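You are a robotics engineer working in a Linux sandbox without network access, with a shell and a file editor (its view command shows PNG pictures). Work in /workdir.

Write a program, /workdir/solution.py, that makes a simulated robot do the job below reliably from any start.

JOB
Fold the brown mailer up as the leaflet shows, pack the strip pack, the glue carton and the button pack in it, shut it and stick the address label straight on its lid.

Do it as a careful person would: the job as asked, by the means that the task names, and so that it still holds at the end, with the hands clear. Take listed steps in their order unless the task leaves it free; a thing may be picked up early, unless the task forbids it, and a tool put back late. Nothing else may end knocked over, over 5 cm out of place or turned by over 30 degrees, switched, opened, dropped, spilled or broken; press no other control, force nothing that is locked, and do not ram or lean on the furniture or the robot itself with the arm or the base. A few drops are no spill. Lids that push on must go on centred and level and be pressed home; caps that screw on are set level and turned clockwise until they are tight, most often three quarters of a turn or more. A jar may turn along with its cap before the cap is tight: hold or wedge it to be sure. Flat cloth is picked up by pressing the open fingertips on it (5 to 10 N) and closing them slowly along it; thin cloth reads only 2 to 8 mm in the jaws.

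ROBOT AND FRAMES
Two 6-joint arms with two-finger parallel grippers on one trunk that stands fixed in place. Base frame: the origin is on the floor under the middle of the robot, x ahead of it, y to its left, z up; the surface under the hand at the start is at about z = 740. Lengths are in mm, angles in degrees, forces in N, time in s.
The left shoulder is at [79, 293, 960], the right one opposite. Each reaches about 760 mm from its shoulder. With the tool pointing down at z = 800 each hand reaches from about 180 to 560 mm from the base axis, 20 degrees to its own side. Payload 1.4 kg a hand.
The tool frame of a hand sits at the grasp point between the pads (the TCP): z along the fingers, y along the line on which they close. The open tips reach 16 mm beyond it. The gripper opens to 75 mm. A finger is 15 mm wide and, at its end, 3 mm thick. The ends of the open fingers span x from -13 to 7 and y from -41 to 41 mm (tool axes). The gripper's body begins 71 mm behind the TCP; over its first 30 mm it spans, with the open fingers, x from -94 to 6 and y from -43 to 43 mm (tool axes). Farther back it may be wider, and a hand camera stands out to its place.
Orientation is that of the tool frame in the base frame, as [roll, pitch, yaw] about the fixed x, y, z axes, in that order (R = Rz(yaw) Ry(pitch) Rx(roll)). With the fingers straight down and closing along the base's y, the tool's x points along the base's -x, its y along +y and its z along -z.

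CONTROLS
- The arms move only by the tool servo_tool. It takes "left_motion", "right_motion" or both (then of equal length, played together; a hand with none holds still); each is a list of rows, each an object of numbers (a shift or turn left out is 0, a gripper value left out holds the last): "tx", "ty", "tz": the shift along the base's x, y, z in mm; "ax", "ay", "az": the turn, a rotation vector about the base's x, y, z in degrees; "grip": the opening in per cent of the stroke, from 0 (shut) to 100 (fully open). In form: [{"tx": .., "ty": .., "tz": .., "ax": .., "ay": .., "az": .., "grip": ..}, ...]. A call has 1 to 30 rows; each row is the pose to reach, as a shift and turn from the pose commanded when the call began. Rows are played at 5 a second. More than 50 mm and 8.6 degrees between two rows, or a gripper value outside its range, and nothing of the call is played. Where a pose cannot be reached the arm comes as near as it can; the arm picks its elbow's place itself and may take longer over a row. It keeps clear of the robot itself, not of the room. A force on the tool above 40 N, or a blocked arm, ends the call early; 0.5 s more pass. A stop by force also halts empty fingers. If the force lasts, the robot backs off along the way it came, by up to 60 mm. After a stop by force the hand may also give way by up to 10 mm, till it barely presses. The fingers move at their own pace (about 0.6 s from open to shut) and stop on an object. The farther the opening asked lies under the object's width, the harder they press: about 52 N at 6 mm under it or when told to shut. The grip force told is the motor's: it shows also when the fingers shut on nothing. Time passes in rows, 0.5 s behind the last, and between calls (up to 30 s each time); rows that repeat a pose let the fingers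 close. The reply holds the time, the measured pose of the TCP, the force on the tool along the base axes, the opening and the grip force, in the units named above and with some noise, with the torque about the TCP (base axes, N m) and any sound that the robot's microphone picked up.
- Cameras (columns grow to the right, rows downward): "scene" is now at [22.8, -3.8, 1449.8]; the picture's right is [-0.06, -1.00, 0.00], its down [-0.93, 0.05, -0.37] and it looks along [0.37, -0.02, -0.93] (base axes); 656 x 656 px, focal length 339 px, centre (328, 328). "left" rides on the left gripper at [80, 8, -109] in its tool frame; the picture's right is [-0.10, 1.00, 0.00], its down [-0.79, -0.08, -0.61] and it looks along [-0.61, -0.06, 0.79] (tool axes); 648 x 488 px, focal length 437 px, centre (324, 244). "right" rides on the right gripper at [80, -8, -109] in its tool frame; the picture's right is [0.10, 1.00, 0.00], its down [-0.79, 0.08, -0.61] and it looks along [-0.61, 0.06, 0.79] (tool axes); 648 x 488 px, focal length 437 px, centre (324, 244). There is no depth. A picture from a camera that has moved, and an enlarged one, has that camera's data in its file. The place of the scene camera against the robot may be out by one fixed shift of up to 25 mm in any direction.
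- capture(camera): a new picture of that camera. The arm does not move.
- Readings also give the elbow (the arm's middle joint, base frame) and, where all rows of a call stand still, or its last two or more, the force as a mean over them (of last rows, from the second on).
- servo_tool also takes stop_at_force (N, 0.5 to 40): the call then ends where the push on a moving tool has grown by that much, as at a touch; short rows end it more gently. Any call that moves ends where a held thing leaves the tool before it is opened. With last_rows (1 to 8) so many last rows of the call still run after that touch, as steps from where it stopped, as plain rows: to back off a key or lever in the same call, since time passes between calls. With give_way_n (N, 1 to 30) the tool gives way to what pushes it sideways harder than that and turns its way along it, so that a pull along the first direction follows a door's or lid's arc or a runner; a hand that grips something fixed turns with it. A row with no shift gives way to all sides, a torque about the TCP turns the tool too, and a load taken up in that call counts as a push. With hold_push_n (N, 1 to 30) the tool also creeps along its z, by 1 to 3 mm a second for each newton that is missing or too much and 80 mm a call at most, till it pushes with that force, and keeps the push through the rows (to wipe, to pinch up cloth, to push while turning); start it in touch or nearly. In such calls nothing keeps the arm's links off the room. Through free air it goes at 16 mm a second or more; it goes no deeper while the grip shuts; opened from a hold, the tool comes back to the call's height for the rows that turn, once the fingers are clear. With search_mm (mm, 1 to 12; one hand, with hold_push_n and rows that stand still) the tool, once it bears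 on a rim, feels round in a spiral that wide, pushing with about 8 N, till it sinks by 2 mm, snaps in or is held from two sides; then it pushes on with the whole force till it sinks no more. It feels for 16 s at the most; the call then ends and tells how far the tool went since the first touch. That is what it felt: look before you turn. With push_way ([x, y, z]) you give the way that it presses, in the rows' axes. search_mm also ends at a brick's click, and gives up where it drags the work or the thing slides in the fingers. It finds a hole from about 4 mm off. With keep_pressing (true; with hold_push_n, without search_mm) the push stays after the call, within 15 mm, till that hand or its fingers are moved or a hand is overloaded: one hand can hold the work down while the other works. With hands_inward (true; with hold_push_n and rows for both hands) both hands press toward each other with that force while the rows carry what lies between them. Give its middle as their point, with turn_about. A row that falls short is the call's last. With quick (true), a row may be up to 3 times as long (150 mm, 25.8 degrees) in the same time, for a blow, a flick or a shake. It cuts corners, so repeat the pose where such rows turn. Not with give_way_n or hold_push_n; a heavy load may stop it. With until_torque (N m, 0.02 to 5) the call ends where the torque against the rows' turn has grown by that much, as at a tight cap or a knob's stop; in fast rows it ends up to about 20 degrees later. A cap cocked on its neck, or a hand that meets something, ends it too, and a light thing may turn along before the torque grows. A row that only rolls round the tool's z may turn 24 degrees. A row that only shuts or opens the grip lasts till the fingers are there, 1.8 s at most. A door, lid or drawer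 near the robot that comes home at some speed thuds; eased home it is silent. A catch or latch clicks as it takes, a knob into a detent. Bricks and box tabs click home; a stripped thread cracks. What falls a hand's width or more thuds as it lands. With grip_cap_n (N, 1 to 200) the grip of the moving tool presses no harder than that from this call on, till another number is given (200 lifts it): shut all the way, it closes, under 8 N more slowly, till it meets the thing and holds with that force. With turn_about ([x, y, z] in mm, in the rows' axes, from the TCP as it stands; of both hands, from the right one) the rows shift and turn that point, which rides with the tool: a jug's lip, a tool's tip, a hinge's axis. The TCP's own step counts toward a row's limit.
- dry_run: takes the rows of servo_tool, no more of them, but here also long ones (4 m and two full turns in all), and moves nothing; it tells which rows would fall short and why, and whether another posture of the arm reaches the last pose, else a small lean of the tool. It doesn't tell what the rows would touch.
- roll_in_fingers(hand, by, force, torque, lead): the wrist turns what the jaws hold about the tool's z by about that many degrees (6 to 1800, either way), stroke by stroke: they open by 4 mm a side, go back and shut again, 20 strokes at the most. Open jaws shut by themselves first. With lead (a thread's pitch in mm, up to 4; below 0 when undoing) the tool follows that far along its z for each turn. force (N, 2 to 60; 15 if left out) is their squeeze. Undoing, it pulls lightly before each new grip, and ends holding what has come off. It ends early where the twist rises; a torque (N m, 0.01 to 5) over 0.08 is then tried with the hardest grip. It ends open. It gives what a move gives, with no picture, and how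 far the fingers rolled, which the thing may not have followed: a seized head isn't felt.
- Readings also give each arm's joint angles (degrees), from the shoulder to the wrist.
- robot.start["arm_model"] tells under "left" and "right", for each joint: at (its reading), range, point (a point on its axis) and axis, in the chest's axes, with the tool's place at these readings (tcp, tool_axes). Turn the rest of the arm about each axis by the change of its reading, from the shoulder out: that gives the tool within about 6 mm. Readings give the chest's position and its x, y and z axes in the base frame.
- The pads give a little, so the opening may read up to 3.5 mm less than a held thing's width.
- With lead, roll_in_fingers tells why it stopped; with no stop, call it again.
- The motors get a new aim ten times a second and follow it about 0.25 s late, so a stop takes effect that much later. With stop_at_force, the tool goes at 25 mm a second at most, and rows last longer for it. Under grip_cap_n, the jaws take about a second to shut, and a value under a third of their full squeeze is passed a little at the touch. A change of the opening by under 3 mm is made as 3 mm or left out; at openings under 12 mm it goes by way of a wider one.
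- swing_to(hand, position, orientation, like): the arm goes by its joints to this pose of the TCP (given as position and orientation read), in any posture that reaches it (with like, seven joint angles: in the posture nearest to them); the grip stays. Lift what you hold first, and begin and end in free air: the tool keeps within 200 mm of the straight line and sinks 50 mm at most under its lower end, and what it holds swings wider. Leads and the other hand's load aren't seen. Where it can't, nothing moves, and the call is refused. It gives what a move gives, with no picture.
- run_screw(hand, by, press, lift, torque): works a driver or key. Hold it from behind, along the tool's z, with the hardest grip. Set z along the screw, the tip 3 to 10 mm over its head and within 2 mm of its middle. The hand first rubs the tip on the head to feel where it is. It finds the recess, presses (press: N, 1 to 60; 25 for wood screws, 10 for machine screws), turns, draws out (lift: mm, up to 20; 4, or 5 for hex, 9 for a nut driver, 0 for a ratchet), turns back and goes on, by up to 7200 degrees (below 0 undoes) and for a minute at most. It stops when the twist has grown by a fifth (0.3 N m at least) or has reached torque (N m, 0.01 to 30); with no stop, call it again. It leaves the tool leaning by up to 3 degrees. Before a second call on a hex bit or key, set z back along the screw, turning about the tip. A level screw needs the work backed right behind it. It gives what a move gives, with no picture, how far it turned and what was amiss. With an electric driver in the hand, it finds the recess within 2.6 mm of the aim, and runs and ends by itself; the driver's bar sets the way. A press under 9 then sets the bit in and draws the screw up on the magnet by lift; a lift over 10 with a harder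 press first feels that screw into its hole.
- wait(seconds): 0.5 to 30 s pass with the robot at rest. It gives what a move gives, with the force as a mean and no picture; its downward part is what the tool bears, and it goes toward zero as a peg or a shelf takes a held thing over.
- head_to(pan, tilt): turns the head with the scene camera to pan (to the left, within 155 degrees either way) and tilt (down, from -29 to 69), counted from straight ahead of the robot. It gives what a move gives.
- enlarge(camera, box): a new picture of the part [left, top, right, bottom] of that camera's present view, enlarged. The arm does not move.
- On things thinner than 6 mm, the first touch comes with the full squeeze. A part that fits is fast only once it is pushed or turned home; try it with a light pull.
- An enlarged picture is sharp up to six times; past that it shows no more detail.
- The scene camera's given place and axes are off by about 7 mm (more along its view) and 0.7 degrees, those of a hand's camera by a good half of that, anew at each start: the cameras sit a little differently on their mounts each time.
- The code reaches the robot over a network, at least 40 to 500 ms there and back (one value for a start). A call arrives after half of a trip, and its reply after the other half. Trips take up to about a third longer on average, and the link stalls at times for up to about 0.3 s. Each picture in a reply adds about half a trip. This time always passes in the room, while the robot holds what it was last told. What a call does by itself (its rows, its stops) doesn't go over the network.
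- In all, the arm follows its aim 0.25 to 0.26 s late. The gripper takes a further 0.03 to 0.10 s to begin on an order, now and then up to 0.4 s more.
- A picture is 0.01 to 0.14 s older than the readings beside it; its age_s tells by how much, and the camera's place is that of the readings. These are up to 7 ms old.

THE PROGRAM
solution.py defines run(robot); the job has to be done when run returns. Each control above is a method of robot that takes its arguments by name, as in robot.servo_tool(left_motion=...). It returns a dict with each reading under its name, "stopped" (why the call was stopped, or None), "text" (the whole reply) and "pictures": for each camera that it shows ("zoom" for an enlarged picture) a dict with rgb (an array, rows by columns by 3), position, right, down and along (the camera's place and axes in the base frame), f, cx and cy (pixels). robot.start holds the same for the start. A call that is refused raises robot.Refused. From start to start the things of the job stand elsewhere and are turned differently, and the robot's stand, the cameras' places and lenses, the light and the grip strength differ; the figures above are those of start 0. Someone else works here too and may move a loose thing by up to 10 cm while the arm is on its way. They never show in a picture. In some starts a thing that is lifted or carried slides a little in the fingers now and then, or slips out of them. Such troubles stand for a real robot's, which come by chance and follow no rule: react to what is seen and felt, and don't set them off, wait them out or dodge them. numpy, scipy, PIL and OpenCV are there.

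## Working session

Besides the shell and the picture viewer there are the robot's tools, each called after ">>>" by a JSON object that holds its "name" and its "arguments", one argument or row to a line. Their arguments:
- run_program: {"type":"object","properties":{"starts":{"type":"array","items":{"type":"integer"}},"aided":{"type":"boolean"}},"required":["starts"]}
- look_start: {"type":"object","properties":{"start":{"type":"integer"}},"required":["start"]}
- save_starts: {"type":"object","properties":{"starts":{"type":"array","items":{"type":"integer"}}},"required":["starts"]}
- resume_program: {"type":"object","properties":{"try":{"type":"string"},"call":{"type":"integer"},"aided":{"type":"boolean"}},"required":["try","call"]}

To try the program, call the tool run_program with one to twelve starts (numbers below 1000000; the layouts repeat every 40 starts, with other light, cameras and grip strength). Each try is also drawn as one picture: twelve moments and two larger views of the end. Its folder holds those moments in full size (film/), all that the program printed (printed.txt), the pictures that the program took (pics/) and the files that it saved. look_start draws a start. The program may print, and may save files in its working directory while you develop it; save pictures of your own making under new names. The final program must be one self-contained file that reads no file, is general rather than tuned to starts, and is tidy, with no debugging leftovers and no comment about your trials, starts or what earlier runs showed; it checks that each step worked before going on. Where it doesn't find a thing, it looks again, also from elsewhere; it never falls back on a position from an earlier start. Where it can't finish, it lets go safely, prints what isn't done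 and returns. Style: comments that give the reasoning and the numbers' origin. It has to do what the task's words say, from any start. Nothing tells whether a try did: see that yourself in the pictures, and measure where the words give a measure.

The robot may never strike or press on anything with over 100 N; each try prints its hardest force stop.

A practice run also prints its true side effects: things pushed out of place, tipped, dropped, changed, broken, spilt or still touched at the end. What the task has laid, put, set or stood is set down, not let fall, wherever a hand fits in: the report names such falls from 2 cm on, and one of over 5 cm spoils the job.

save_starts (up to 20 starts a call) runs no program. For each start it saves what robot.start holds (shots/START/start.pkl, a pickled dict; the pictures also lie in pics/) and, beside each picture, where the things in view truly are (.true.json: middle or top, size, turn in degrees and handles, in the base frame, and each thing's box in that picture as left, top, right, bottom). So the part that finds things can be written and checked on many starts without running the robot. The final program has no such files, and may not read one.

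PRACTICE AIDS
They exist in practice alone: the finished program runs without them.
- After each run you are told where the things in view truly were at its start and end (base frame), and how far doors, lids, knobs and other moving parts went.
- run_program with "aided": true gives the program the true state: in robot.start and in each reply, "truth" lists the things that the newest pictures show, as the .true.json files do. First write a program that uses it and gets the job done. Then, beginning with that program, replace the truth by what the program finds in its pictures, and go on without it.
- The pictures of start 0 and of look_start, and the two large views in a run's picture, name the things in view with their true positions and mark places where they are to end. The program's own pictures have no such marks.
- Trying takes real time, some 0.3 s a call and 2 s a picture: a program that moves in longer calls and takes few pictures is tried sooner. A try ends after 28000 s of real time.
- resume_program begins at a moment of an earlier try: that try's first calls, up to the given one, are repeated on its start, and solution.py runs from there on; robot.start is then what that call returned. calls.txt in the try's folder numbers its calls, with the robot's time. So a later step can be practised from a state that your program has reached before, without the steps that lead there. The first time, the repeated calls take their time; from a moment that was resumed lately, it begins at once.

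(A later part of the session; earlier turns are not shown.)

>>> {"name": "run_program", "arguments": {
  "starts": [52,66,78,40,43,47,41,60],
  "aided": true
}}

```text
start 52: the program ran to its end; ended at 624 s after 244 calls; force stops 2, the hardest at 40 N; side effects: none; picture: runs/103_start52/film.png
truly, at the start (base frame, mm): brown mailer middle [317.0, 111.0, 741.0], turned -77.0 degrees; strip pack middle [493.0, 482.0, 757.0], turned 109.0 degrees; brown mailer inside top [321.0, 112.0, 743.0], turned -77.0 degrees; glue carton middle [564.0, 506.0, 757.0], turned 109.0 degrees; button pack middle [635.0, 530.0, 757.0], turned 109.0 degrees; address label middle [418.0, -248.0, 815.0], turned -72.0 degrees; brown mailer right front ear middle [249.0, -44.0, 741.0], turned to -0.0 degrees (shut 90.0, open 0.0); brown mailer front wall middle [217.0, 88.0, 741.0], turned to 0.0 degrees (shut 90.0, open 0.0); brown mailer right outer wall middle [350.0, -30.0, 741.0], turned to 0.0 degrees (shut 90.0, open 0.0); brown mailer right wall top middle [359.0, -69.0, 741.0], turned to 0.0 degrees (shut 90.0, open 0.0); brown mailer left inner wall middle [266.0, 329.0, 741.0], turned to 0.0 degrees (shut 90.0, open 0.0); brown mailer right inner wall middle [368.0, -107.0, 741.0], turned to 0.0 degrees (shut 90.0, open 0.0); brown mailer right back ear middle [447.0, 2.0, 741.0], turned to 0.0 degrees (shut 90.0, open 0.0); brown mailer left wall top middle [275.0, 291.0, 741.0], turned to 0.0 degrees (shut 90.0, open 0.0); brown mailer back wall middle [418.0, 134.0, 741.0], turned to -0.0 degrees (shut 90.0, open 0.0); brown mailer left front ear middle [188.0, 219.0, 741.0], turned to -0.0 degrees (shut 90.0, open 0.0)
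truly, at the end (base frame, mm): brown mailer middle [261.0, 94.0, 741.0], turned -63.0 degrees; strip pack middle [493.0, 482.0, 757.0], turned 109.0 degrees; brown mailer inside top [264.0, 96.0, 743.0], turned -63.0 degrees; glue carton middle [564.0, 506.0, 757.0], turned 109.0 degrees; button pack middle [635.0, 530.0, 757.0], turned 109.0 degrees; address label middle [418.0, -250.0, 815.0], turned -71.0 degrees; brown mailer left lid wing middle [358.0, 285.0, 829.0], turned to 1.3 degrees (shut 90.0, open 0.0); brown mailer left back ear middle [282.0, 257.0, 764.0], turned to 0.0 degrees (shut 90.0, open 0.0); brown mailer tuck flap middle [482.0, 209.0, 890.0], turned to -0.0 degrees (shut 90.0, open 0.0); label feeder middle [450.0, -240.0, 777.0], turned -71.0 degrees; brown mailer lid middle [415.0, 174.0, 828.0], turned to 0.2 degrees (shut 90.0, open 0.0); brown mailer left inner wall middle [158.0, 293.0, 742.0], turned to -0.0 degrees (shut 90.0, open 0.0); brown mailer left wall top middle [176.0, 258.0, 742.0], turned to 0.4 degrees (shut 90.0, open 0.0); brown mailer left outer wall middle [194.0, 223.0, 742.0], turned to 0.2 degrees (shut 90.0, open 0.0); brown mailer back wall middle [345.0, 138.0, 765.0], turned to 39.0 degrees (shut 90.0, open 0.0); order picking board middle [564.0, 506.0, 744.0], turned 109.0 degrees
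truly, parts that move: brown mailer right front ear turns from 90 (shut) to 0 (open) degrees: -0 at the start, -0.8 to 0.1 on the way, 0 at the end; brown mailer front wall turns from 90 (shut) to 0 (open) degrees: 0 at the start, 0 to 55.1 on the way, 19.8 at the end; brown mailer right outer wall turns from 90 (shut) to 0 (open) degrees: 0 at the start, -0.2 to 3.3 on the way, -0.2 at the end; brown mailer right wall top turns from 90 (shut) to 0 (open) degrees: 0 at the start, 0 to 0.6 on the way, 0.5 at the end; brown mailer left inner wall turns from 90 (shut) to 0 (open) degrees: 0 at the start, 0 to 0.1 on the way, -0 at the end; brown mailer right inner wall turns from 90 (shut) to 0 (open) degrees: 0 at the start, 0 to 0 on the way, -0 at the end; brown mailer right back ear turns from 90 (shut) to 0 (open) degrees: 0 at the start, 0 to 0 on the way, 0 at the end; brown mailer left wall top turns from 90 (shut) to 0 (open) degrees: 0 at the start, 0 to 1.1 on the way, 0.4 at the end
Folding back: the wing is not between the fingers
Folding back: the wing is not between the fingers
Folding back: the left arm cannot reach its work
FAILED Failed('Folding back did not work') [2327, 2179, 2140, 436]
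cpu 142 mem 210

start 66: the program ran to its end; ended at 1585 s after 668 calls; force stops 1, the hardest at 40 N; side effects: ml label is still touched; picture: runs/103_start66/film.png
truly, at the start (base frame, mm): brown mailer middle [402.0, -27.0, 741.0], turned -82.0 degrees; strip pack middle [499.0, 483.0, 757.0], turned -48.0 degrees; brown mailer inside top [406.0, -26.0, 743.0], turned -82.0 degrees; glue carton middle [443.0, 433.0, 757.0], turned -48.0 degrees; button pack middle [387.0, 383.0, 757.0], turned -48.0 degrees; address label middle [453.0, -378.0, 815.0], turned -56.0 degrees; label feeder middle [480.0, -359.0, 777.0], turned -56.0 degrees; brown mailer right inner wall middle [434.0, -249.0, 741.0], turned to 0.0 degrees (shut 90.0, open 0.0); brown mailer right front ear middle [321.0, -175.0, 741.0], turned to -0.0 degrees (shut 90.0, open 0.0); brown mailer right wall top middle [429.0, -210.0, 741.0], turned to 0.0 degrees (shut 90.0, open 0.0); brown mailer right outer wall middle [423.0, -170.0, 741.0], turned to 0.0 degrees (shut 90.0, open 0.0); order picking board middle [443.0, 433.0, 744.0], turned -48.0 degrees; brown mailer right back ear middle [522.0, -146.0, 741.0], turned to 0.0 degrees (shut 90.0, open 0.0); brown mailer front wall middle [301.0, -41.0, 741.0], turned to 0.0 degrees (shut 90.0, open 0.0); brown mailer left inner wall middle [371.0, 195.0, 741.0], turned to 0.0 degrees (shut 90.0, open 0.0)
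truly, at the end (base frame, mm): brown mailer middle [393.0, -8.0, 741.0], turned -78.0 degrees; button pack middle [384.0, -67.0, 751.0], turned 15.0 degrees; address label middle [393.0, -29.0, 814.0], turned -78.0 degrees; brown mailer lid middle [394.0, -8.0, 812.0], turned to 91.4 degrees (shut 90.0, open 0.0); brown mailer back wall middle [458.0, 5.0, 778.0], turned to 90.6 degrees (shut 90.0, open 0.0); brown mailer right lid wing middle [413.0, -99.0, 785.0], turned to 99.4 degrees (shut 90.0, open 0.0); brown mailer right wall top middle [415.0, -111.0, 814.0], turned to 91.9 degrees (shut 90.0, open 0.0); brown mailer right inner wall middle [414.0, -107.0, 778.0], turned to 87.5 degrees (shut 90.0, open 0.0); brown mailer right back ear middle [450.0, -104.0, 776.0], turned to 89.6 degrees (shut 90.0, open 0.0); brown mailer right outer wall middle [416.0, -114.0, 778.0], turned to 89.6 degrees (shut 90.0, open 0.0); brown mailer tuck flap middle [331.0, -21.0, 777.0], turned to 88.2 degrees (shut 90.0, open 0.0); brown mailer front wall middle [328.0, -22.0, 778.0], turned to 89.4 degrees (shut 90.0, open 0.0); brown mailer right front ear middle [379.0, -119.0, 777.0], turned to 89.6 degrees (shut 90.0, open 0.0); brown mailer left lid wing middle [375.0, 82.0, 785.0], turned to 99.4 degrees (shut 90.0, open 0.0); brown mailer left wall top middle [371.0, 95.0, 814.0], turned to 93.2 degrees (shut 90.0, open 0.0); brown mailer left inner wall middle [372.0, 91.0, 778.0], turned to 86.3 degrees (shut 90.0, open 0.0)
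truly, parts that move: brown mailer right inner wall turns from 90 (shut) to 0 (open) degrees: 0 at the start, -0.1 to 109.6 on the way, 87.5 at the end; brown mailer right front ear turns from 90 (shut) to 0 (open) degrees: -0 at the start, -0.9 to 172 on the way, 89.6 at the end; brown mailer right wall top turns from 90 (shut) to 0 (open) degrees: 0 at the start, 0 to 99.6 on the way, 91.9 at the end; brown mailer right outer wall turns from 90 (shut) to 0 (open) degrees: 0 at the start, -0.1 to 90.4 on the way, 89.6 at the end; brown mailer right back ear turns from 90 (shut) to 0 (open) degrees: 0 at the start, -9.9 to 153.7 on the way, 89.6 at the end; brown mailer front wall turns from 90 (shut) to 0 (open) degrees: 0 at the start, 0 to 120.1 on the way, 89.4 at the end; brown mailer left inner wall turns from 90 (shut) to 0 (open) degrees: 0 at the start, -0.7 to 112.6 on the way, 86.3 at the end; brown mailer left back ear turns from 90 (shut) to 0 (open) degrees: 0 at the start, -22.5 to 156.4 on the way, 89.6 at the end
Rolling a side wall: an arm was stopped on its way
While backing away: an arm was stopped on its way
label [ -4.6 -20.7] -0.03722263151993762
FAILED Failed('an arm was stopped on its way') [2327, 2212, 1867, 1858, 504, 498, 2253, 455, 2260, 491]
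stopped in row 2 (left hand): the force on the tool passed its limit at 40 N (the readings are from after the stop); the commanded pose is now the measured one ['left_force: [0.0, -0.4, 2.2]', 'left_joint angles: [42.6, 51.4, 0.0, 63.5, 56.2, 106.6, 50.0]', 'right_force: [0.8, -0.4, -0.7]', 'right_joint angles: [-21.3, -6.1, 0.0, 117.9, 48.4, 83.0, -19.1]', "left joints allow a turn about the tool's z of: [170.0, -60.0]", 'stops so far: 1, the hardest at 40 N', 'stopped in row 2 (left hand): the force on the tool passed its limit at 40 N (the readings are from after the stop); the commanded pose is now the measured one']
cpu 267 mem 241

start 78: the program ran to its end; ended at 1015 s after 376 calls; force stops 0; side effects: ml box left side is still touched; ml box left inner is still touched; picture: runs/103_start78/film.png
truly, at the start (base frame, mm): brown mailer middle [421.0, -47.0, 741.0], turned -83.0 degrees; strip pack middle [732.0, 330.0, 757.0], turned -39.0 degrees; brown mailer inside top [425.0, -46.0, 743.0], turned -83.0 degrees; glue carton middle [685.0, 271.0, 757.0], turned -39.0 degrees; button pack middle [638.0, 213.0, 757.0], turned -39.0 degrees; address label middle [486.0, -449.0, 815.0], turned -94.0 degrees; brown mailer right front ear middle [336.0, -193.0, 741.0], turned to -0.0 degrees (shut 90.0, open 0.0); brown mailer front wall middle [319.0, -59.0, 741.0], turned to 0.0 degrees (shut 90.0, open 0.0); brown mailer right outer wall middle [438.0, -191.0, 741.0], turned to 0.0 degrees (shut 90.0, open 0.0); brown mailer right wall top middle [443.0, -230.0, 741.0], turned to 0.0 degrees (shut 90.0, open 0.0); brown mailer right inner wall middle [447.0, -269.0, 741.0], turned to 0.0 degrees (shut 90.0, open 0.0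); brown mailer left front ear middle [304.0, 76.0, 741.0], turned to -0.0 degrees (shut 90.0, open 0.0); brown mailer right back ear middle [538.0, -169.0, 741.0], turned to 0.0 degrees (shut 90.0, open 0.0); brown mailer back wall middle [523.0, -34.0, 741.0], turned to -0.0 degrees (shut 90.0, open 0.0); brown mailer left outer wall middle [404.0, 97.0, 741.0], turned to 0.0 degrees (shut 90.0, open 0.0); brown mailer left wall top middle [399.0, 137.0, 741.0], turned to 0.0 degrees (shut 90.0, open 0.0)
truly, at the end (base frame, mm): brown mailer middle [304.0, 315.0, 867.0], turned -99.0 degrees; glue carton middle [685.0, 271.0, 757.0], turned -39.0 degrees; button pack middle [638.0, 213.0, 757.0], turned -39.0 degrees; address label middle [486.0, -449.0, 815.0], turned -94.0 degrees; brown mailer left outer wall middle [339.0, 404.0, 931.0], turned to 89.0 degrees (shut 90.0, open 0.0); brown mailer left inner wall middle [339.0, 387.0, 928.0], turned to 89.8 degrees (shut 90.0, open 0.0); brown mailer left wall top middle [359.0, 388.0, 958.0], turned to 74.2 degrees (shut 90.0, open 0.0); brown mailer left back ear middle [374.0, 402.0, 908.0], turned to 89.4 degrees (shut 90.0, open 0.0); brown mailer front wall middle [264.0, 298.0, 934.0], turned to 83.2 degrees (shut 90.0, open 0.0); brown mailer back wall middle [382.0, 306.0, 857.0], turned to 83.2 degrees (shut 90.0, open 0.0); brown mailer left lid wing middle [464.0, 387.0, 968.0], turned to 0.2 degrees (shut 90.0, open 0.0); brown mailer lid middle [445.0, 271.0, 928.0], turned to 0.5 degrees (shut 90.0, open 0.0); brown mailer right front ear middle [274.0, 200.0, 886.0], turned to 88.0 degrees (shut 90.0, open 0.0); brown mailer right back ear middle [342.0, 203.0, 841.0], turned to 85.6 degrees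 (shut 90.0, open 0.0); brown mailer tuck flap middle [505.0, 238.0, 997.0], turned to -0.0 degrees (shut 90.0, open 0.0); brown mailer right outer wall middle [282.0, 179.0, 821.0], turned to 0.1 degrees (shut 90.0, open 0.0)
truly, parts that move: brown mailer right front ear turns from 90 (shut) to 0 (open) degrees: -0 at the start, -0.5 to 161.4 on the way, 88 at the end; brown mailer front wall turns from 90 (shut) to 0 (open) degrees: 0 at the start, -0.1 to 119.5 on the way, 83.2 at the end; brown mailer right outer wall turns from 90 (shut) to 0 (open) degrees: 0 at the start, -0.5 to 3.2 on the way, 0.1 at the end; brown mailer right wall top turns from 90 (shut) to 0 (open) degrees: 0 at the start, 0 to 0.6 on the way, 0.2 at the end; brown mailer right inner wall turns from 90 (shut) to 0 (open) degrees: 0 at the start, -0.1 to 0 on the way, -0.1 at the end; brown mailer left front ear turns from 90 (shut) to 0 (open) degrees: -0 at the start, -0.1 to 155.8 on the way, 89.4 at the end; brown mailer right back ear turns from 90 (shut) to 0 (open) degrees: 0 at the start, -8.6 to 157.5 on the way, 85.6 at the end; brown mailer back wall turns from 90 (shut) to 0 (open) degrees: -0 at the start, -0 to 144.9 on the way, 83.2 at the end
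Rolling a side wall: an arm was stopped on its way
While backing away: an arm was stopped on its way
FAILED Failed('the mailer is not to be made out') [2327, 2184, 2151, 2313, 1129, 436]
cpu 169 mem 244

start 40: the program ran to its end; ended at 1430 s after 541 calls; force stops 0; side effects: ml glue was dropped, not set down; picture: runs/103_start40/film.png
truly, at the start (base frame, mm): brown mailer middle [429.0, -120.0, 741.0], turned -103.0 degrees; strip pack middle [549.0, 396.0, 757.0], turned -36.0 degrees; brown mailer inside top [433.0, -121.0, 743.0], turned -103.0 degrees; glue carton middle [505.0, 335.0, 757.0], turned -36.0 degrees; button pack middle [461.0, 275.0, 757.0], turned -36.0 degrees; address label middle [430.0, -448.0, 815.0], turned -96.0 degrees; brown mailer front wall middle [329.0, -98.0, 741.0], turned to 0.0 degrees (shut 90.0, open 0.0); brown mailer right front ear middle [300.0, -230.0, 741.0], turned to -0.0 degrees (shut 90.0, open 0.0); brown mailer left front ear middle [359.0, 34.0, 741.0], turned to -0.0 degrees (shut 90.0, open 0.0); brown mailer right outer wall middle [397.0, -262.0, 741.0], turned to 0.0 degrees (shut 90.0, open 0.0); brown mailer right wall top middle [389.0, -301.0, 741.0], turned to 0.0 degrees (shut 90.0, open 0.0); brown mailer left outer wall middle [461.0, 21.0, 741.0], turned to 0.0 degrees (shut 90.0, open 0.0); brown mailer back wall middle [530.0, -143.0, 741.0], turned to -0.0 degrees (shut 90.0, open 0.0); brown mailer right inner wall middle [380.0, -339.0, 741.0], turned to 0.0 degrees (shut 90.0, open 0.0); brown mailer left wall top middle [470.0, 60.0, 741.0], turned to 0.0 degrees (shut 90.0, open 0.0); brown mailer right back ear middle [499.0, -274.0, 741.0], turned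 to 0.0 degrees (shut 90.0, open 0.0)
truly, at the end (base frame, mm): brown mailer middle [324.0, -24.0, 741.0], turned -58.0 degrees; strip pack middle [353.0, 0.0, 751.0], turned -57.0 degrees; brown mailer inside top [327.0, -22.0, 743.0], turned -58.0 degrees; glue carton middle [314.0, 393.0, 748.0], turned 1.0 degrees; button pack middle [461.0, 275.0, 757.0], turned -36.0 degrees; address label middle [430.0, -448.0, 815.0], turned -96.0 degrees; label feeder middle [463.0, -451.0, 777.0], turned -96.0 degrees; order picking board middle [505.0, 335.0, 744.0], turned -36.0 degrees; brown mailer left lid wing middle [315.0, 118.0, 880.0], turned to 1.2 degrees (shut 90.0, open 0.0); brown mailer right front ear middle [349.0, -133.0, 777.0], turned to 89.6 degrees (shut 90.0, open 0.0); brown mailer right wall top middle [380.0, -113.0, 814.0], turned to 93.0 degrees (shut 90.0, open 0.0); brown mailer right lid wing middle [449.0, -93.0, 880.0], turned to 0.1 degrees (shut 90.0, open 0.0); brown mailer right outer wall middle [382.0, -116.0, 778.0], turned to 89.6 degrees (shut 90.0, open 0.0); brown mailer right inner wall middle [378.0, -110.0, 778.0], turned to 86.5 degrees (shut 90.0, open 0.0); brown mailer left wall top middle [267.0, 65.0, 815.0], turned to 82.7 degrees (shut 90.0, open 0.0); brown mailer left outer wall middle [265.0, 67.0, 778.0], turned to 89.7 degrees (shut 90.0, open 0.0)
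truly, parts that move: brown mailer front wall turns from 90 (shut) to 0 (open) degrees: 0 at the start, -1.1 to 118.6 on the way, 89.5 at the end; brown mailer right front ear turns from 90 (shut) to 0 (open) degrees: -0 at the start, -1 to 157.2 on the way, 89.6 at the end; brown mailer left front ear turns from 90 (shut) to 0 (open) degrees: -0 at the start, -0.1 to 153 on the way, 89.6 at the end; brown mailer right outer wall turns from 90 (shut) to 0 (open) degrees: 0 at the start, -2.5 to 90.3 on the way, 89.6 at the end; brown mailer right wall top turns from 90 (shut) to 0 (open) degrees: 0 at the start, -0.3 to 99.7 on the way, 93 at the end; brown mailer left outer wall turns from 90 (shut) to 0 (open) degrees: 0 at the start, 0 to 90.4 on the way, 89.7 at the end; brown mailer back wall turns from 90 (shut) to 0 (open) degrees: -0 at the start, -0 to 144.4 on the way, 89.2 at the end; brown mailer right inner wall turns from 90 (shut) to 0 (open) degrees: 0 at the start, -0.4 to 106.9 on the way, 86.5 at the end
Packing the glue carton: an arm was stopped on its way
Packing the glue carton: the pack has caught on something
Packing the glue carton: the left arm has no free way
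FAILED Failed('Packing the glue carton did not work') [2327, 2191, 2140, 436]
cpu 228 mem 221

start 43: the program ran to its end; ended at 1670 s after 706 calls; force stops 0; side effects: none; picture: runs/103_start43/film.png
truly, at the start (base frame, mm): brown mailer middle [364.0, 138.0, 741.0], turned -113.0 degrees; strip pack middle [411.0, 485.0, 757.0], turned 79.0 degrees; brown mailer inside top [367.0, 136.0, 743.0], turned -113.0 degrees; glue carton middle [485.0, 472.0, 757.0], turned 79.0 degrees; button pack middle [558.0, 458.0, 757.0], turned 79.0 degrees; brown mailer right outer wall middle [306.0, 5.0, 741.0], turned to 0.0 degrees (shut 90.0, open 0.0); brown mailer right front ear middle [217.0, 54.0, 741.0], turned to -0.0 degrees (shut 90.0, open 0.0); brown mailer right wall top middle [290.0, -32.0, 741.0], turned to 0.0 degrees (shut 90.0, open 0.0); brown mailer right inner wall middle [274.0, -68.0, 741.0], turned to 0.0 degrees (shut 90.0, open 0.0); brown mailer right back ear middle [403.0, -27.0, 741.0], turned to 0.0 degrees (shut 90.0, open 0.0); brown mailer front wall middle [270.0, 179.0, 741.0], turned to 0.0 degrees (shut 90.0, open 0.0); brown mailer back wall middle [458.0, 97.0, 741.0], turned to -0.0 degrees (shut 90.0, open 0.0); brown mailer right lid wing middle [502.0, -58.0, 741.0], turned to 0.0 degrees (shut 90.0, open 0.0); brown mailer left front ear middle [324.0, 302.0, 741.0], turned to -0.0 degrees (shut 90.0, open 0.0); brown mailer lid middle [551.0, 56.0, 741.0], turned to 0.0 degrees (shut 90.0, open 0.0); brown mailer left outer wall middle [422.0, 271.0, 741.0], turned to 0.0 degrees (shut 90.0, open 0.0)
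truly, at the end (base frame, mm): brown mailer middle [403.0, 165.0, 741.0], turned -73.0 degrees; button pack middle [397.0, 105.0, 751.0], turned 17.0 degrees; address label middle [429.0, -308.0, 815.0], turned -79.0 degrees; brown mailer left wall top middle [372.0, 266.0, 815.0], turned to 89.7 degrees (shut 90.0, open 0.0); brown mailer left outer wall middle [371.0, 269.0, 778.0], turned to 89.6 degrees (shut 90.0, open 0.0); brown mailer left lid wing middle [375.0, 258.0, 785.0], turned to 89.2 degrees (shut 90.0, open 0.0); brown mailer left inner wall middle [373.0, 262.0, 779.0], turned to 89.7 degrees (shut 90.0, open 0.0); brown mailer left front ear middle [337.0, 255.0, 777.0], turned to 89.6 degrees (shut 90.0, open 0.0); label feeder middle [462.0, -301.0, 777.0], turned -79.0 degrees; order picking board middle [486.0, 472.0, 744.0], turned 79.0 degrees; brown mailer lid middle [403.0, 165.0, 812.0], turned to 91.1 degrees (shut 90.0, open 0.0); brown mailer tuck flap middle [342.0, 146.0, 777.0], turned to 88.6 degrees (shut 90.0, open 0.0); brown mailer front wall middle [339.0, 145.0, 778.0], turned to 89.3 degrees (shut 90.0, open 0.0); brown mailer back wall middle [466.0, 184.0, 778.0], turned to 90.9 degrees (shut 90.0, open 0.0); brown mailer right wall top middle [433.0, 64.0, 814.0], turned to 93.3 degrees (shut 90.0, open 0.0); brown mailer right lid wing middle [430.0, 76.0, 785.0], turned to 99.0 degrees (shut 90.0, open 0.0)
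truly, parts that move: brown mailer right outer wall turns from 90 (shut) to 0 (open) degrees: 0 at the start, -2.3 to 90.3 on the way, 89.6 at the end; brown mailer right front ear turns from 90 (shut) to 0 (open) degrees: -0 at the start, -1 to 162.5 on the way, 89.6 at the end; brown mailer right wall top turns from 90 (shut) to 0 (open) degrees: 0 at the start, -0.5 to 99.4 on the way, 93.3 at the end; brown mailer right inner wall turns from 90 (shut) to 0 (open) degrees: 0 at the start, -0.4 to 109 on the way, 86.1 at the end; brown mailer right back ear turns from 90 (shut) to 0 (open) degrees: 0 at the start, -9.6 to 159.2 on the way, 89.6 at the end; brown mailer front wall turns from 90 (shut) to 0 (open) degrees: 0 at the start, 0 to 121.3 on the way, 89.3 at the end; brown mailer back wall turns from 90 (shut) to 0 (open) degrees: -0 at the start, -0 to 145.6 on the way, 90.9 at the end; brown mailer right lid wing turns from 90 (shut) to 0 (open) degrees: 0 at the start, 0 to 172 on the way, 99 at the end
Laying the label on: the hands cannot reach the mailer to slide it
Laying the label on: the hands cannot reach the mailer to slide it
Laying the label on: the hands cannot reach the mailer to slide it
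FAILED Failed('Laying the label on did not work') [2327, 2211, 2140, 436]
cpu 304 mem 235

start 47: the program ran to its end; ended at 1108 s after 449 calls; force stops 0; side effects: ml box right inner is still touched; ml box right roll is still touched; picture: runs/103_start47/film.png
truly, at the start (base frame, mm): brown mailer middle [317.0, 0.0, 741.0], turned -106.0 degrees; strip pack middle [677.0, 385.0, 757.0], turned -53.0 degrees; brown mailer inside top [321.0, -1.0, 743.0], turned -106.0 degrees; glue carton middle [617.0, 340.0, 757.0], turned -53.0 degrees; button pack middle [557.0, 295.0, 757.0], turned -53.0 degrees; address label middle [388.0, -397.0, 815.0], turned -97.0 degrees; brown mailer right outer wall middle [278.0, -139.0, 741.0], turned to 0.0 degrees (shut 90.0, open 0.0); brown mailer front wall middle [218.0, 28.0, 741.0], turned to 0.0 degrees (shut 90.0, open 0.0); brown mailer right front ear middle [183.0, -102.0, 741.0], turned to -0.0 degrees (shut 90.0, open 0.0); brown mailer right wall top middle [267.0, -178.0, 741.0], turned to 0.0 degrees (shut 90.0, open 0.0); brown mailer back wall middle [416.0, -27.0, 741.0], turned to -0.0 degrees (shut 90.0, open 0.0); brown mailer right back ear middle [378.0, -157.0, 741.0], turned to 0.0 degrees (shut 90.0, open 0.0); brown mailer right inner wall middle [257.0, -215.0, 741.0], turned to 0.0 degrees (shut 90.0, open 0.0); brown mailer left outer wall middle [356.0, 140.0, 741.0], turned to 0.0 degrees (shut 90.0, open 0.0); brown mailer left front ear middle [255.0, 158.0, 741.0], turned to -0.0 degrees (shut 90.0, open 0.0); brown mailer left back ear middle [451.0, 103.0, 741.0], turned to 0.0 degrees (shut 90.0, open 0.0)
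truly, at the end (base frame, mm): brown mailer middle [365.0, 75.0, 765.0], turned -90.0 degrees; strip pack middle [677.0, 385.0, 757.0], turned -53.0 degrees; brown mailer inside top [369.0, 74.0, 767.0], turned -90.0 degrees; glue carton middle [617.0, 340.0, 757.0], turned -53.0 degrees; button pack middle [557.0, 295.0, 757.0], turned -53.0 degrees; address label middle [388.0, -397.0, 815.0], turned -97.0 degrees; brown mailer right outer wall middle [364.0, -39.0, 777.0], turned to 89.7 degrees (shut 90.0, open 0.0); brown mailer right inner wall middle [364.0, -33.0, 779.0], turned to 87.6 degrees (shut 90.0, open 0.0); brown mailer right front ear middle [328.0, -35.0, 776.0], turned to 89.6 degrees (shut 90.0, open 0.0); brown mailer right back ear middle [401.0, -36.0, 777.0], turned to 89.6 degrees (shut 90.0, open 0.0); brown mailer right wall top middle [364.0, -44.0, 813.0], turned to 92.7 degrees (shut 90.0, open 0.0); brown mailer front wall middle [299.0, 67.0, 801.0], turned to 90.9 degrees (shut 90.0, open 0.0); brown mailer back wall middle [432.0, 66.0, 801.0], turned to 89.3 degrees (shut 90.0, open 0.0); brown mailer right lid wing middle [429.0, -78.0, 873.0], turned to 0.8 degrees (shut 90.0, open 0.0); brown mailer lid middle [431.0, 43.0, 900.0], turned to 2.2 degrees (shut 90.0, open 0.0); brown mailer left inner wall middle [366.0, 165.0, 824.0], turned to 90.5 degrees (shut 90.0, open 0.0)
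truly, parts that move: brown mailer right outer wall turns from 90 (shut) to 0 (open) degrees: 0 at the start, -3.2 to 90.3 on the way, 89.7 at the end; brown mailer front wall turns from 90 (shut) to 0 (open) degrees: 0 at the start, 0 to 122.6 on the way, 90.9 at the end; brown mailer right front ear turns from 90 (shut) to 0 (open) degrees: -0 at the start, -1 to 167.3 on the way, 89.6 at the end; brown mailer right wall top turns from 90 (shut) to 0 (open) degrees: 0 at the start, -0.6 to 99.4 on the way, 92.7 at the end; brown mailer back wall turns from 90 (shut) to 0 (open) degrees: -0 at the start, -0 to 145.4 on the way, 89.3 at the end; brown mailer right back ear turns from 90 (shut) to 0 (open) degrees: 0 at the start, -9.5 to 161.2 on the way, 89.6 at the end; brown mailer right inner wall turns from 90 (shut) to 0 (open) degrees: 0 at the start, -0.3 to 109 on the way, 87.6 at the end; brown mailer left outer wall turns from 90 (shut) to 0 (open) degrees: 0 at the start, -1.2 to 90.4 on the way, 89.6 at the end
Rolling a side wall: an arm was stopped on its way
While backing away: an arm was stopped on its way
FAILED Failed('an arm was stopped on its way') [2327, 2184, 2150, 585, 581, 2253, 455, 2260, 491]
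None ['left_force: [-5.5, -3.3, -1.9]', 'left_joint angles: [-19.5, -3.5, 0.0, 116.2, 49.3, 84.3, -15.9]', 'right_force: [2.8, 0.3, 16.2]', 'right_joint angles: [50.7, 30.4, 0.0, 122.3, -1.4, 116.4, 46.2]', "right hand out of reach, approached as far as the arm can: row 2 (row 2: the arm would meet the robot's body; short by 34.0 mm and 1.0 degrees)", "right joints allow a turn about the tool's z of: [0.0, -150.0]"]
cpu 186 mem 235

start 41: the program ran to its end; ended at 1815 s after 757 calls; force stops 0; side effects: ml box lid is still touched; ml box flap is still touched; picture: runs/103_start41/film.png
truly, at the start (base frame, mm): brown mailer middle [455.0, -73.0, 741.0], turned -171.0 degrees; strip pack middle [546.0, 253.0, 757.0], turned 127.0 degrees; brown mailer inside top [456.0, -77.0, 743.0], turned -171.0 degrees; glue carton middle [606.0, 298.0, 757.0], turned 127.0 degrees; button pack middle [666.0, 342.0, 757.0], turned 127.0 degrees; address label middle [410.0, -497.0, 815.0], turned -107.0 degrees; brown mailer right outer wall middle [312.0, -96.0, 741.0], turned to 0.0 degrees (shut 90.0, open 0.0); brown mailer right wall top middle [272.0, -102.0, 741.0], turned to 0.0 degrees (shut 90.0, open 0.0); brown mailer right back ear middle [338.0, -195.0, 741.0], turned to 0.0 degrees (shut 90.0, open 0.0); brown mailer right inner wall middle [234.0, -108.0, 741.0], turned to 0.0 degrees (shut 90.0, open 0.0); brown mailer right front ear middle [305.0, 6.0, 741.0], turned to -0.0 degrees (shut 90.0, open 0.0); brown mailer back wall middle [471.0, -175.0, 741.0], turned to -0.0 degrees (shut 90.0, open 0.0); brown mailer right lid wing middle [364.0, -295.0, 741.0], turned to 0.0 degrees (shut 90.0, open 0.0); brown mailer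 front wall middle [439.0, 28.0, 741.0], turned to 0.0 degrees (shut 90.0, open 0.0); brown mailer lid middle [487.0, -275.0, 741.0], turned to 0.0 degrees (shut 90.0, open 0.0); brown mailer left back ear middle [604.0, -152.0, 741.0], turned to 0.0 degrees (shut 90.0, open 0.0)
truly, at the end (base frame, mm): brown mailer middle [385.0, -347.0, 742.0], turned -156.0 degrees; strip pack middle [399.0, -381.0, 751.0], turned 27.0 degrees; brown mailer inside top [387.0, -351.0, 743.0], turned -156.0 degrees; glue carton middle [407.0, -323.0, 752.0], turned 23.0 degrees; button pack middle [326.0, -350.0, 751.0], turned 114.0 degrees; address label middle [410.0, -497.0, 815.0], turned -107.0 degrees; brown mailer tuck flap middle [394.0, -367.0, 964.0], turned to 42.1 degrees (shut 90.0, open 0.0); brown mailer right lid wing middle [308.0, -415.0, 875.0], turned to 88.4 degrees (shut 90.0, open 0.0); brown mailer lid middle [408.0, -400.0, 879.0], turned to 9.3 degrees (shut 90.0, open 0.0); brown mailer right wall top middle [289.0, -391.0, 814.0], turned to 93.5 degrees (shut 90.0, open 0.0); brown mailer right outer wall middle [286.0, -392.0, 778.0], turned to 89.6 degrees (shut 90.0, open 0.0); brown mailer left lid wing middle [483.0, -336.0, 875.0], turned to 96.4 degrees (shut 90.0, open 0.0); brown mailer back wall middle [412.0, -408.0, 778.0], turned to 89.6 degrees (shut 90.0, open 0.0); brown mailer front wall middle [358.0, -287.0, 778.0], turned to 89.8 degrees (shut 90.0, open 0.0); brown mailer left wall top middle [481.0, -304.0, 815.0], turned to 79.2 degrees (shut 90.0, open 0.0); label feeder middle [442.0, -507.0, 777.0], turned -107.0 degrees
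truly, parts that move: brown mailer right outer wall turns from 90 (shut) to 0 (open) degrees: 0 at the start, -2.6 to 90.3 on the way, 89.6 at the end; brown mailer right wall top turns from 90 (shut) to 0 (open) degrees: 0 at the start, -0.3 to 99.6 on the way, 93.5 at the end; brown mailer right back ear turns from 90 (shut) to 0 (open) degrees: 0 at the start, -6 to 159.2 on the way, 89.6 at the end; brown mailer right inner wall turns from 90 (shut) to 0 (open) degrees: 0 at the start, -0.2 to 107.2 on the way, 85.9 at the end; brown mailer right front ear turns from 90 (shut) to 0 (open) degrees: -0 at the start, -1 to 168.1 on the way, 89.6 at the end; brown mailer back wall turns from 90 (shut) to 0 (open) degrees: -0 at the start, -0 to 143.8 on the way, 89.6 at the end; brown mailer right lid wing turns from 90 (shut) to 0 (open) degrees: 0 at the start, -0.2 to 172 on the way, 88.4 at the end; brown mailer front wall turns from 90 (shut) to 0 (open) degrees: 0 at the start, 0 to 120.4 on the way, 89.8 at the end
FAILED Failed('the mailer is not to be made out') [2327, 2198, 2151, 2313, 1129, 436]
cpu 286 mem 246

start 60: the program ran to its end; ended at 477 s after 186 calls; force stops 0; side effects: none; picture: runs/103_start60/film.png
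truly, at the start (base frame, mm): brown mailer middle [341.0, 56.0, 741.0], turned -59.0 degrees; strip pack middle [666.0, 414.0, 757.0], turned -104.0 degrees; brown mailer inside top [344.0, 58.0, 743.0], turned -59.0 degrees; glue carton middle [593.0, 433.0, 757.0], turned -104.0 degrees; button pack middle [521.0, 451.0, 757.0], turned -104.0 degrees; address label middle [405.0, -285.0, 815.0], turned -85.0 degrees; brown mailer front wall middle [253.0, 3.0, 741.0], turned to 0.0 degrees (shut 90.0, open 0.0); brown mailer left inner wall middle [224.0, 248.0, 741.0], turned to 0.0 degrees (shut 90.0, open 0.0); brown mailer left wall top middle [245.0, 214.0, 741.0], turned to 0.0 degrees (shut 90.0, open 0.0); brown mailer left back ear middle [357.0, 225.0, 741.0], turned to 0.0 degrees (shut 90.0, open 0.0); brown mailer left outer wall middle [265.0, 180.0, 741.0], turned to 0.0 degrees (shut 90.0, open 0.0); brown mailer left front ear middle [184.0, 119.0, 741.0], turned to -0.0 degrees (shut 90.0, open 0.0); brown mailer right front ear middle [324.0, -112.0, 741.0], turned to -0.0 degrees (shut 90.0, open 0.0); brown mailer right outer wall middle [416.0, -68.0, 741.0], turned to 0.0 degrees (shut 90.0, open 0.0); brown mailer left lid wing middle [451.0, 269.0, 741.0], turned to 0.0 degrees (shut 90.0, open 0.0); brown mailer back wall middle [429.0, 110.0, 741.0], turned to -0.0 degrees (shut 90.0, open 0.0)
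truly, at the end (base frame, mm): brown mailer middle [258.0, 34.0, 741.0], turned -115.0 degrees; strip pack middle [666.0, 414.0, 757.0], turned -104.0 degrees; brown mailer inside top [262.0, 32.0, 743.0], turned -115.0 degrees; glue carton middle [593.0, 433.0, 757.0], turned -104.0 degrees; button pack middle [521.0, 451.0, 757.0], turned -104.0 degrees; address label middle [405.0, -285.0, 815.0], turned -85.0 degrees; label feeder middle [438.0, -282.0, 777.0], turned -85.0 degrees; brown mailer left inner wall middle [354.0, 236.0, 742.0], turned to -0.1 degrees (shut 90.0, open 0.0); brown mailer right lid wing middle [364.0, -154.0, 827.0], turned to 1.2 degrees (shut 90.0, open 0.0); brown mailer left wall top middle [337.0, 201.0, 742.0], turned to 0.4 degrees (shut 90.0, open 0.0); brown mailer left front ear middle [226.0, 198.0, 754.0], turned to 0.2 degrees (shut 90.0, open 0.0); brown mailer left outer wall middle [320.0, 165.0, 742.0], turned to 0.0 degrees (shut 90.0, open 0.0); brown mailer right back ear middle [286.0, -129.0, 763.0], turned to 0.1 degrees (shut 90.0, open 0.0); brown mailer left back ear middle [401.0, 116.0, 763.0], turned to 0.1 degrees (shut 90.0, open 0.0); brown mailer right inner wall middle [162.0, -169.0, 742.0], turned to -0.0 degrees (shut 90.0, open 0.0); order picking board middle [593.0, 433.0, 744.0], turned -104.0 degrees
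truly, parts that move: brown mailer front wall turns from 90 (shut) to 0 (open) degrees: 0 at the start, 0 to 59.2 on the way, 20.1 at the end; brown mailer left inner wall turns from 90 (shut) to 0 (open) degrees: 0 at the start, -0.1 to 0 on the way, -0.1 at the end; brown mailer left wall top turns from 90 (shut) to 0 (open) degrees: 0 at the start, 0 to 0.9 on the way, 0.4 at the end; brown mailer left back ear turns from 90 (shut) to 0 (open) degrees: 0 at the start, -0.1 to 0.1 on the way, 0.1 at the end; brown mailer left outer wall turns from 90 (shut) to 0 (open) degrees: 0 at the start, -0.1 to 2.5 on the way, 0 at the end; brown mailer left front ear turns from 90 (shut) to 0 (open) degrees: -0 at the start, -0 to 0.2 on the way, 0.2 at the end; brown mailer right front ear turns from 90 (shut) to 0 (open) degrees: -0 at the start, -1.2 to 0.1 on the way, 0 at the end; brown mailer right outer wall turns from 90 (shut) to 0 (open) degrees: 0 at the start, -0.8 to 3 on the way, -0.8 at the end
Folding back: the right arm cannot reach its work
Folding back: the hands cannot reach the mailer to slide it
Folding back: the hands cannot reach the mailer to slide it
FAILED Failed('Folding back did not work') [2327, 2179, 2140, 436]
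cpu 123 mem 214
```

```bash
cd /workdir; cat tl.py; for s in 52 60; do echo "## $s"; grep -v "load\|pull" runs/103_start$s/tell.txt | cut -c1-170; done
```

```text
import sys,glob
# tl.py RUN_startS [t0 t1]: summary lines, or all lines between two times
import re
L=open(glob.glob('/workdir/runs/%s/tell.txt'%sys.argv[1])[0]).read().split('\n')
if len(sys.argv)==2: print('\n'.join(l[:150] for l in L if not re.match(r'\d|   spots|   leg|  !!',l)))
else:
    t=0
    for l in L:
        m=re.match(r'[ =!]*(\d+)',l); t=int(m[1]) if m else t
        if int(sys.argv[2])<=t<=int(sys.argv[3]): print(l[:140])
## 52
   calibrated 140.5 [0.7 1.7 3.5]
   140 [322. 113.  13.]   
   spots [   0.   150.     2.8  -30.  -150.     2.8] 29
  !! 208.6 stopped in row 4 (left hand): the force on the tool passed its limit at 40 N (the readings are from after the 
   221 [366. 119.  -3.]   
   leg [362.4 113.3  -3.3] [365.8 118.9  -2.6]
== 220.9 Folding back (-1, 19, -5) (-31, 4)
228 hold [-2.9 -2.2 -3.3] F18 box[360.6 116.9  -2.4   0. ]
235 down [-0.9  0.3  1.7] F18
237 push [ 3.4 -2.2 -0.1] F20
244 up [-0.9 -1.8 -6.7] F18 box[363.7 116.8  -2.1  17. ] back=17 front=2
245 off  F18 box[362.7 116.8  -2.1  14. ] back=14
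   256 [366. 119.  -3.] tilt=15 back=15  
   spots [ -30.   150.     2.8  -30.  -150.     2.8] 29
   294 [370. 152.   6.] tilt=0  
   leg [365.9 148.7   5.4] [369.6 152.4   5.7]
== 293.8 Folding front (-1, (205, 10, -28), 0) (-13, 14)
302 hold [-2.6  4.4 -0.9] F22 front=0 back=12
310 under [ 0.1 -1.4  4.2] F23
316 tip [14.8 -4.8 -2.8] F28 box[335.6 148.    6.1  55. ] front=55 Rwin=17 lid=12 Lout=2 back=37 Rout=3
320 down [-2.   0.5 -3. ] F26 box[361.2 150.2   5.8  19. ] Rwin=5 front=19 lid=1 back=19
322 out [ 0.4  0.7 -8.1] F26 box[364.  150.6   5.8   8. ] front=8 back=14
325 free [-0.2 -0.1 -8.5] box[365.6 150.6   6.    9. ] front=18 Lout=0 Rout=0 back=10
   331 [370. 152.   6.] tilt=10 front=17  
== 331.4 Folding back (-1, (205, 10, -28), (5, 12)) (6,)
344 hold [-6.   6.7 -2.3] F26 box[364.8 150.2   6.1   0. ]
352 under [-1.1 -0.6  3.1] F27 lid=-1
358 up [ -5.8  -4.5 -11.7] F27 Rwin=9 back=96 lid=4
363 out [-1.4  0.4 -8.5] F28 Rwin=4 back=38
   372 [370. 152.   6.] tilt=0 back=38  
   spots [   0.   150.     2.8  -30.  -150.     2.8] 29
   412 [320.  88.   7.] back=32  
   leg [320.   92.    5.5] [319.8  88.2   6.6]
== 412.2 Folding back (-1, (186, 10, -24), (24, 17)) (-144, -10)
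422 hold [-5.8  9.5 -3.6] F27 back=33
  !! 429.8 stopped in row 8 (left hand): the force on the tool passed its limit at 40 N (the readings are from after the 
431 under [-6.9 -0.4 13.3] F27 Rwin=1 lid=-1 back=25
435 up [-16.4  -4.7  15. ] F28
437 pinched 0.0 [-4.7 -3.7 18.4] F27
Folding back: the wing is not between the fingers
    439.8  [[0, -1, -2, 2, -1, -1], [0, 4, 2, -9, 0, 2], [-1, -1, -5], [-9, 1, 1]] []
   461 [320.  89.   7.] back=25  
   spots [   0.   150.     2.8  -30.  -150.     2.8] 29
   496 [313.  88.   0.]   
   leg [309.9  88.6  -1.1] [313.1  88.1   0.1]
== 495.8 Folding back (-1, (186, 10, -32), (24, 17)) (-81, -11)
505 hold [-6.7  7.1 -2.4] F24 back=27
515 under [-1.  -1.5  1.6] F26 back=13
519 up [-15.9  -2.7  -8.4] F28 back=21
521 pinched 0.0 [-1.9 -1.8 -1.8] F27
Folding back: the wing is not between the fingers
    523.8  [[0, -1, -1, 2, 0, -1], [0, 1, -1, 0, -1, 0], [0, -2, -5], [-7, -1, 2]] []
   541 [313.  88.   0.] back=21  
   spots [ -30.   150.     2.8  -30.  -150.     2.8] 29
   578 [323.  87.   3.]   
   leg [323.4  88.    4.1] [322.9  87.    3. ]
== 577.7 Folding back (1, (186, 10, -24), (24, 17)) (-84, -11)
587 hold [-6.6 -5.7 -4.7] F26
596 under [-4.2 -2.1 -6.9] F26
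600 up [-0.3  1.3 -1.7] F26 Lwin=5 back=96 lid=3
602 pinched 2.2 [ 0.6  0.2 -0.1] F24
Folding back: the left arm cannot reach its work
    614.0  [[0, 1, -1, 0, -1, 1], [0, -2, 1, -3, 1, 1], [-5, -3, 1], [6, -4, 2]] []
   624 [266.  97.  27.] back=39  
FAILED Failed('Folding back did not work') [2327, 2179, 2140, 436]
## 60
  !! 43.1 left hand out of reach, approached as far as the arm can: row 20 (row 20: the arm would meet the robot's body; short by 15.0 mm and 1.0 degrees)
   calibrated 143.2 [0.7 2.  3.7]
   143 [343.  60.  31.]   
   spots [ 105.   150.     2.8  -30.  -150.     2.8] 27
   227 [355.  73.   6.]   
   leg [352.6  74.8   3.4] [354.7  73.    5.8]
   spots [   0.   150.     2.8  -30.  -150.     2.8] 29
   253 [360.  74.   3.]   
   leg [362.6  74.8  -0.6] [360.4  74.2   2.7]
== 253.4 Folding back (-1, 19, -5) (-47, 3)
260 hold [-3.  -0.9 -2.8] F19 box[358.6  70.7   2.9   0. ]
269 down [-1.5 -1.4  2.9] F19
270 push [-1.  -0.4  3.1] F20
277 up [11.6 -4.8 -6.1] F18 box[358.9  70.5   2.8   8. ] back=8
278 off  F18
   289 [360.  74.   3.] tilt=9 back=9  
== 289.2 Folding front (1, (205, 10, -28), 0) (5,)
301 hold [-7.1 -3.3 -0.9] F24 box[358.   70.4   2.7   0. ]
310 under [-0.3 -1.5  2.5] F25 back=10
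316 tip [ 2.9 -0.3  3.9] F26 box[325.4  69.    3.   59. ] front=59 Lwin=4 lid=7 Rout=3 back=38 Lout=2
319 down [-6.1 -1.3 -5.5] F24 box[355.   70.    2.7  19. ] Lwin=2 front=19 lid=1 back=18
321 out [ 2.9  0.6 -2.4] F25 box[358.   70.    2.6   8. ] front=8 back=13
324 free [ 0.5  0.  -2.1] box[359.6  70.4   2.3   9. ] front=19 Rout=0 Lout=0 back=10
   333 [361.  74.   2.] front=18  
== 332.6 Folding back (1, (205, 10, -28), (20, 12)) (4,)
344 hold [-7.7 -4.2 -1.3] F28 box[358.6  70.    2.4   0. ]
352 under [1.7 5.9 3.5] F28 lid=-2
358 up [-3.6  0.6 -0.7] F26 Lwin=5 back=96 lid=5
362 out [ 2.8  0.1 -0.9] F26 Lwin=1 back=38
   373 [360.  74.   2.] tilt=0 back=38  
   spots [   0.   150.     2.8    0.  -150.     2.8] 29
   410 [306.  47.   0.] back=33  
   leg [300.2  43.8  -1.5] [305.5  47.2   0.2]
== 409.5 Folding back (-1, (186, 10, -32), (24, 17)) (-26, -10)
419 hold [-11.3   7.4  -4.6] F28 back=34
427 under [-0.9 -0.5  0.5] F28 lid=-1
431 up [-3.3 -0.1 -3.5] F27 Rwin=5 back=97 lid=3
433 pinched 2.0 [ 3.8 -0.1 -1.1] F26 back=93 lid=5
Folding back: the right arm cannot reach its work
    444.7  [[0, -1, 1, -1, 1, 1], [0, 1, -1, 2, -1, -1], [6, 4, 4], [-7, 0, 2]] []
   455 [259.  38. -25.] back=38  
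Folding back: the hands cannot reach the mailer to slide it
    455.0  [[0, -1, 0, -1, 1, 1], [-1, 1, 1, -3, 1, 0], [5, 3, 2], [1, 1, 3]] []
   465 [259.  38. -25.] back=37  
Folding back: the hands cannot reach the mailer to slide it
    464.7  [[0, -1, 0, -1, 1, 1], [-1, 1, 1, -2, 1, 0], [4, 3, 3], [-1, 1, 3]] []
   477 [259.  38. -25.] back=37  
FAILED Failed('Folding back did not work') [2327, 2179, 2140, 436]
```

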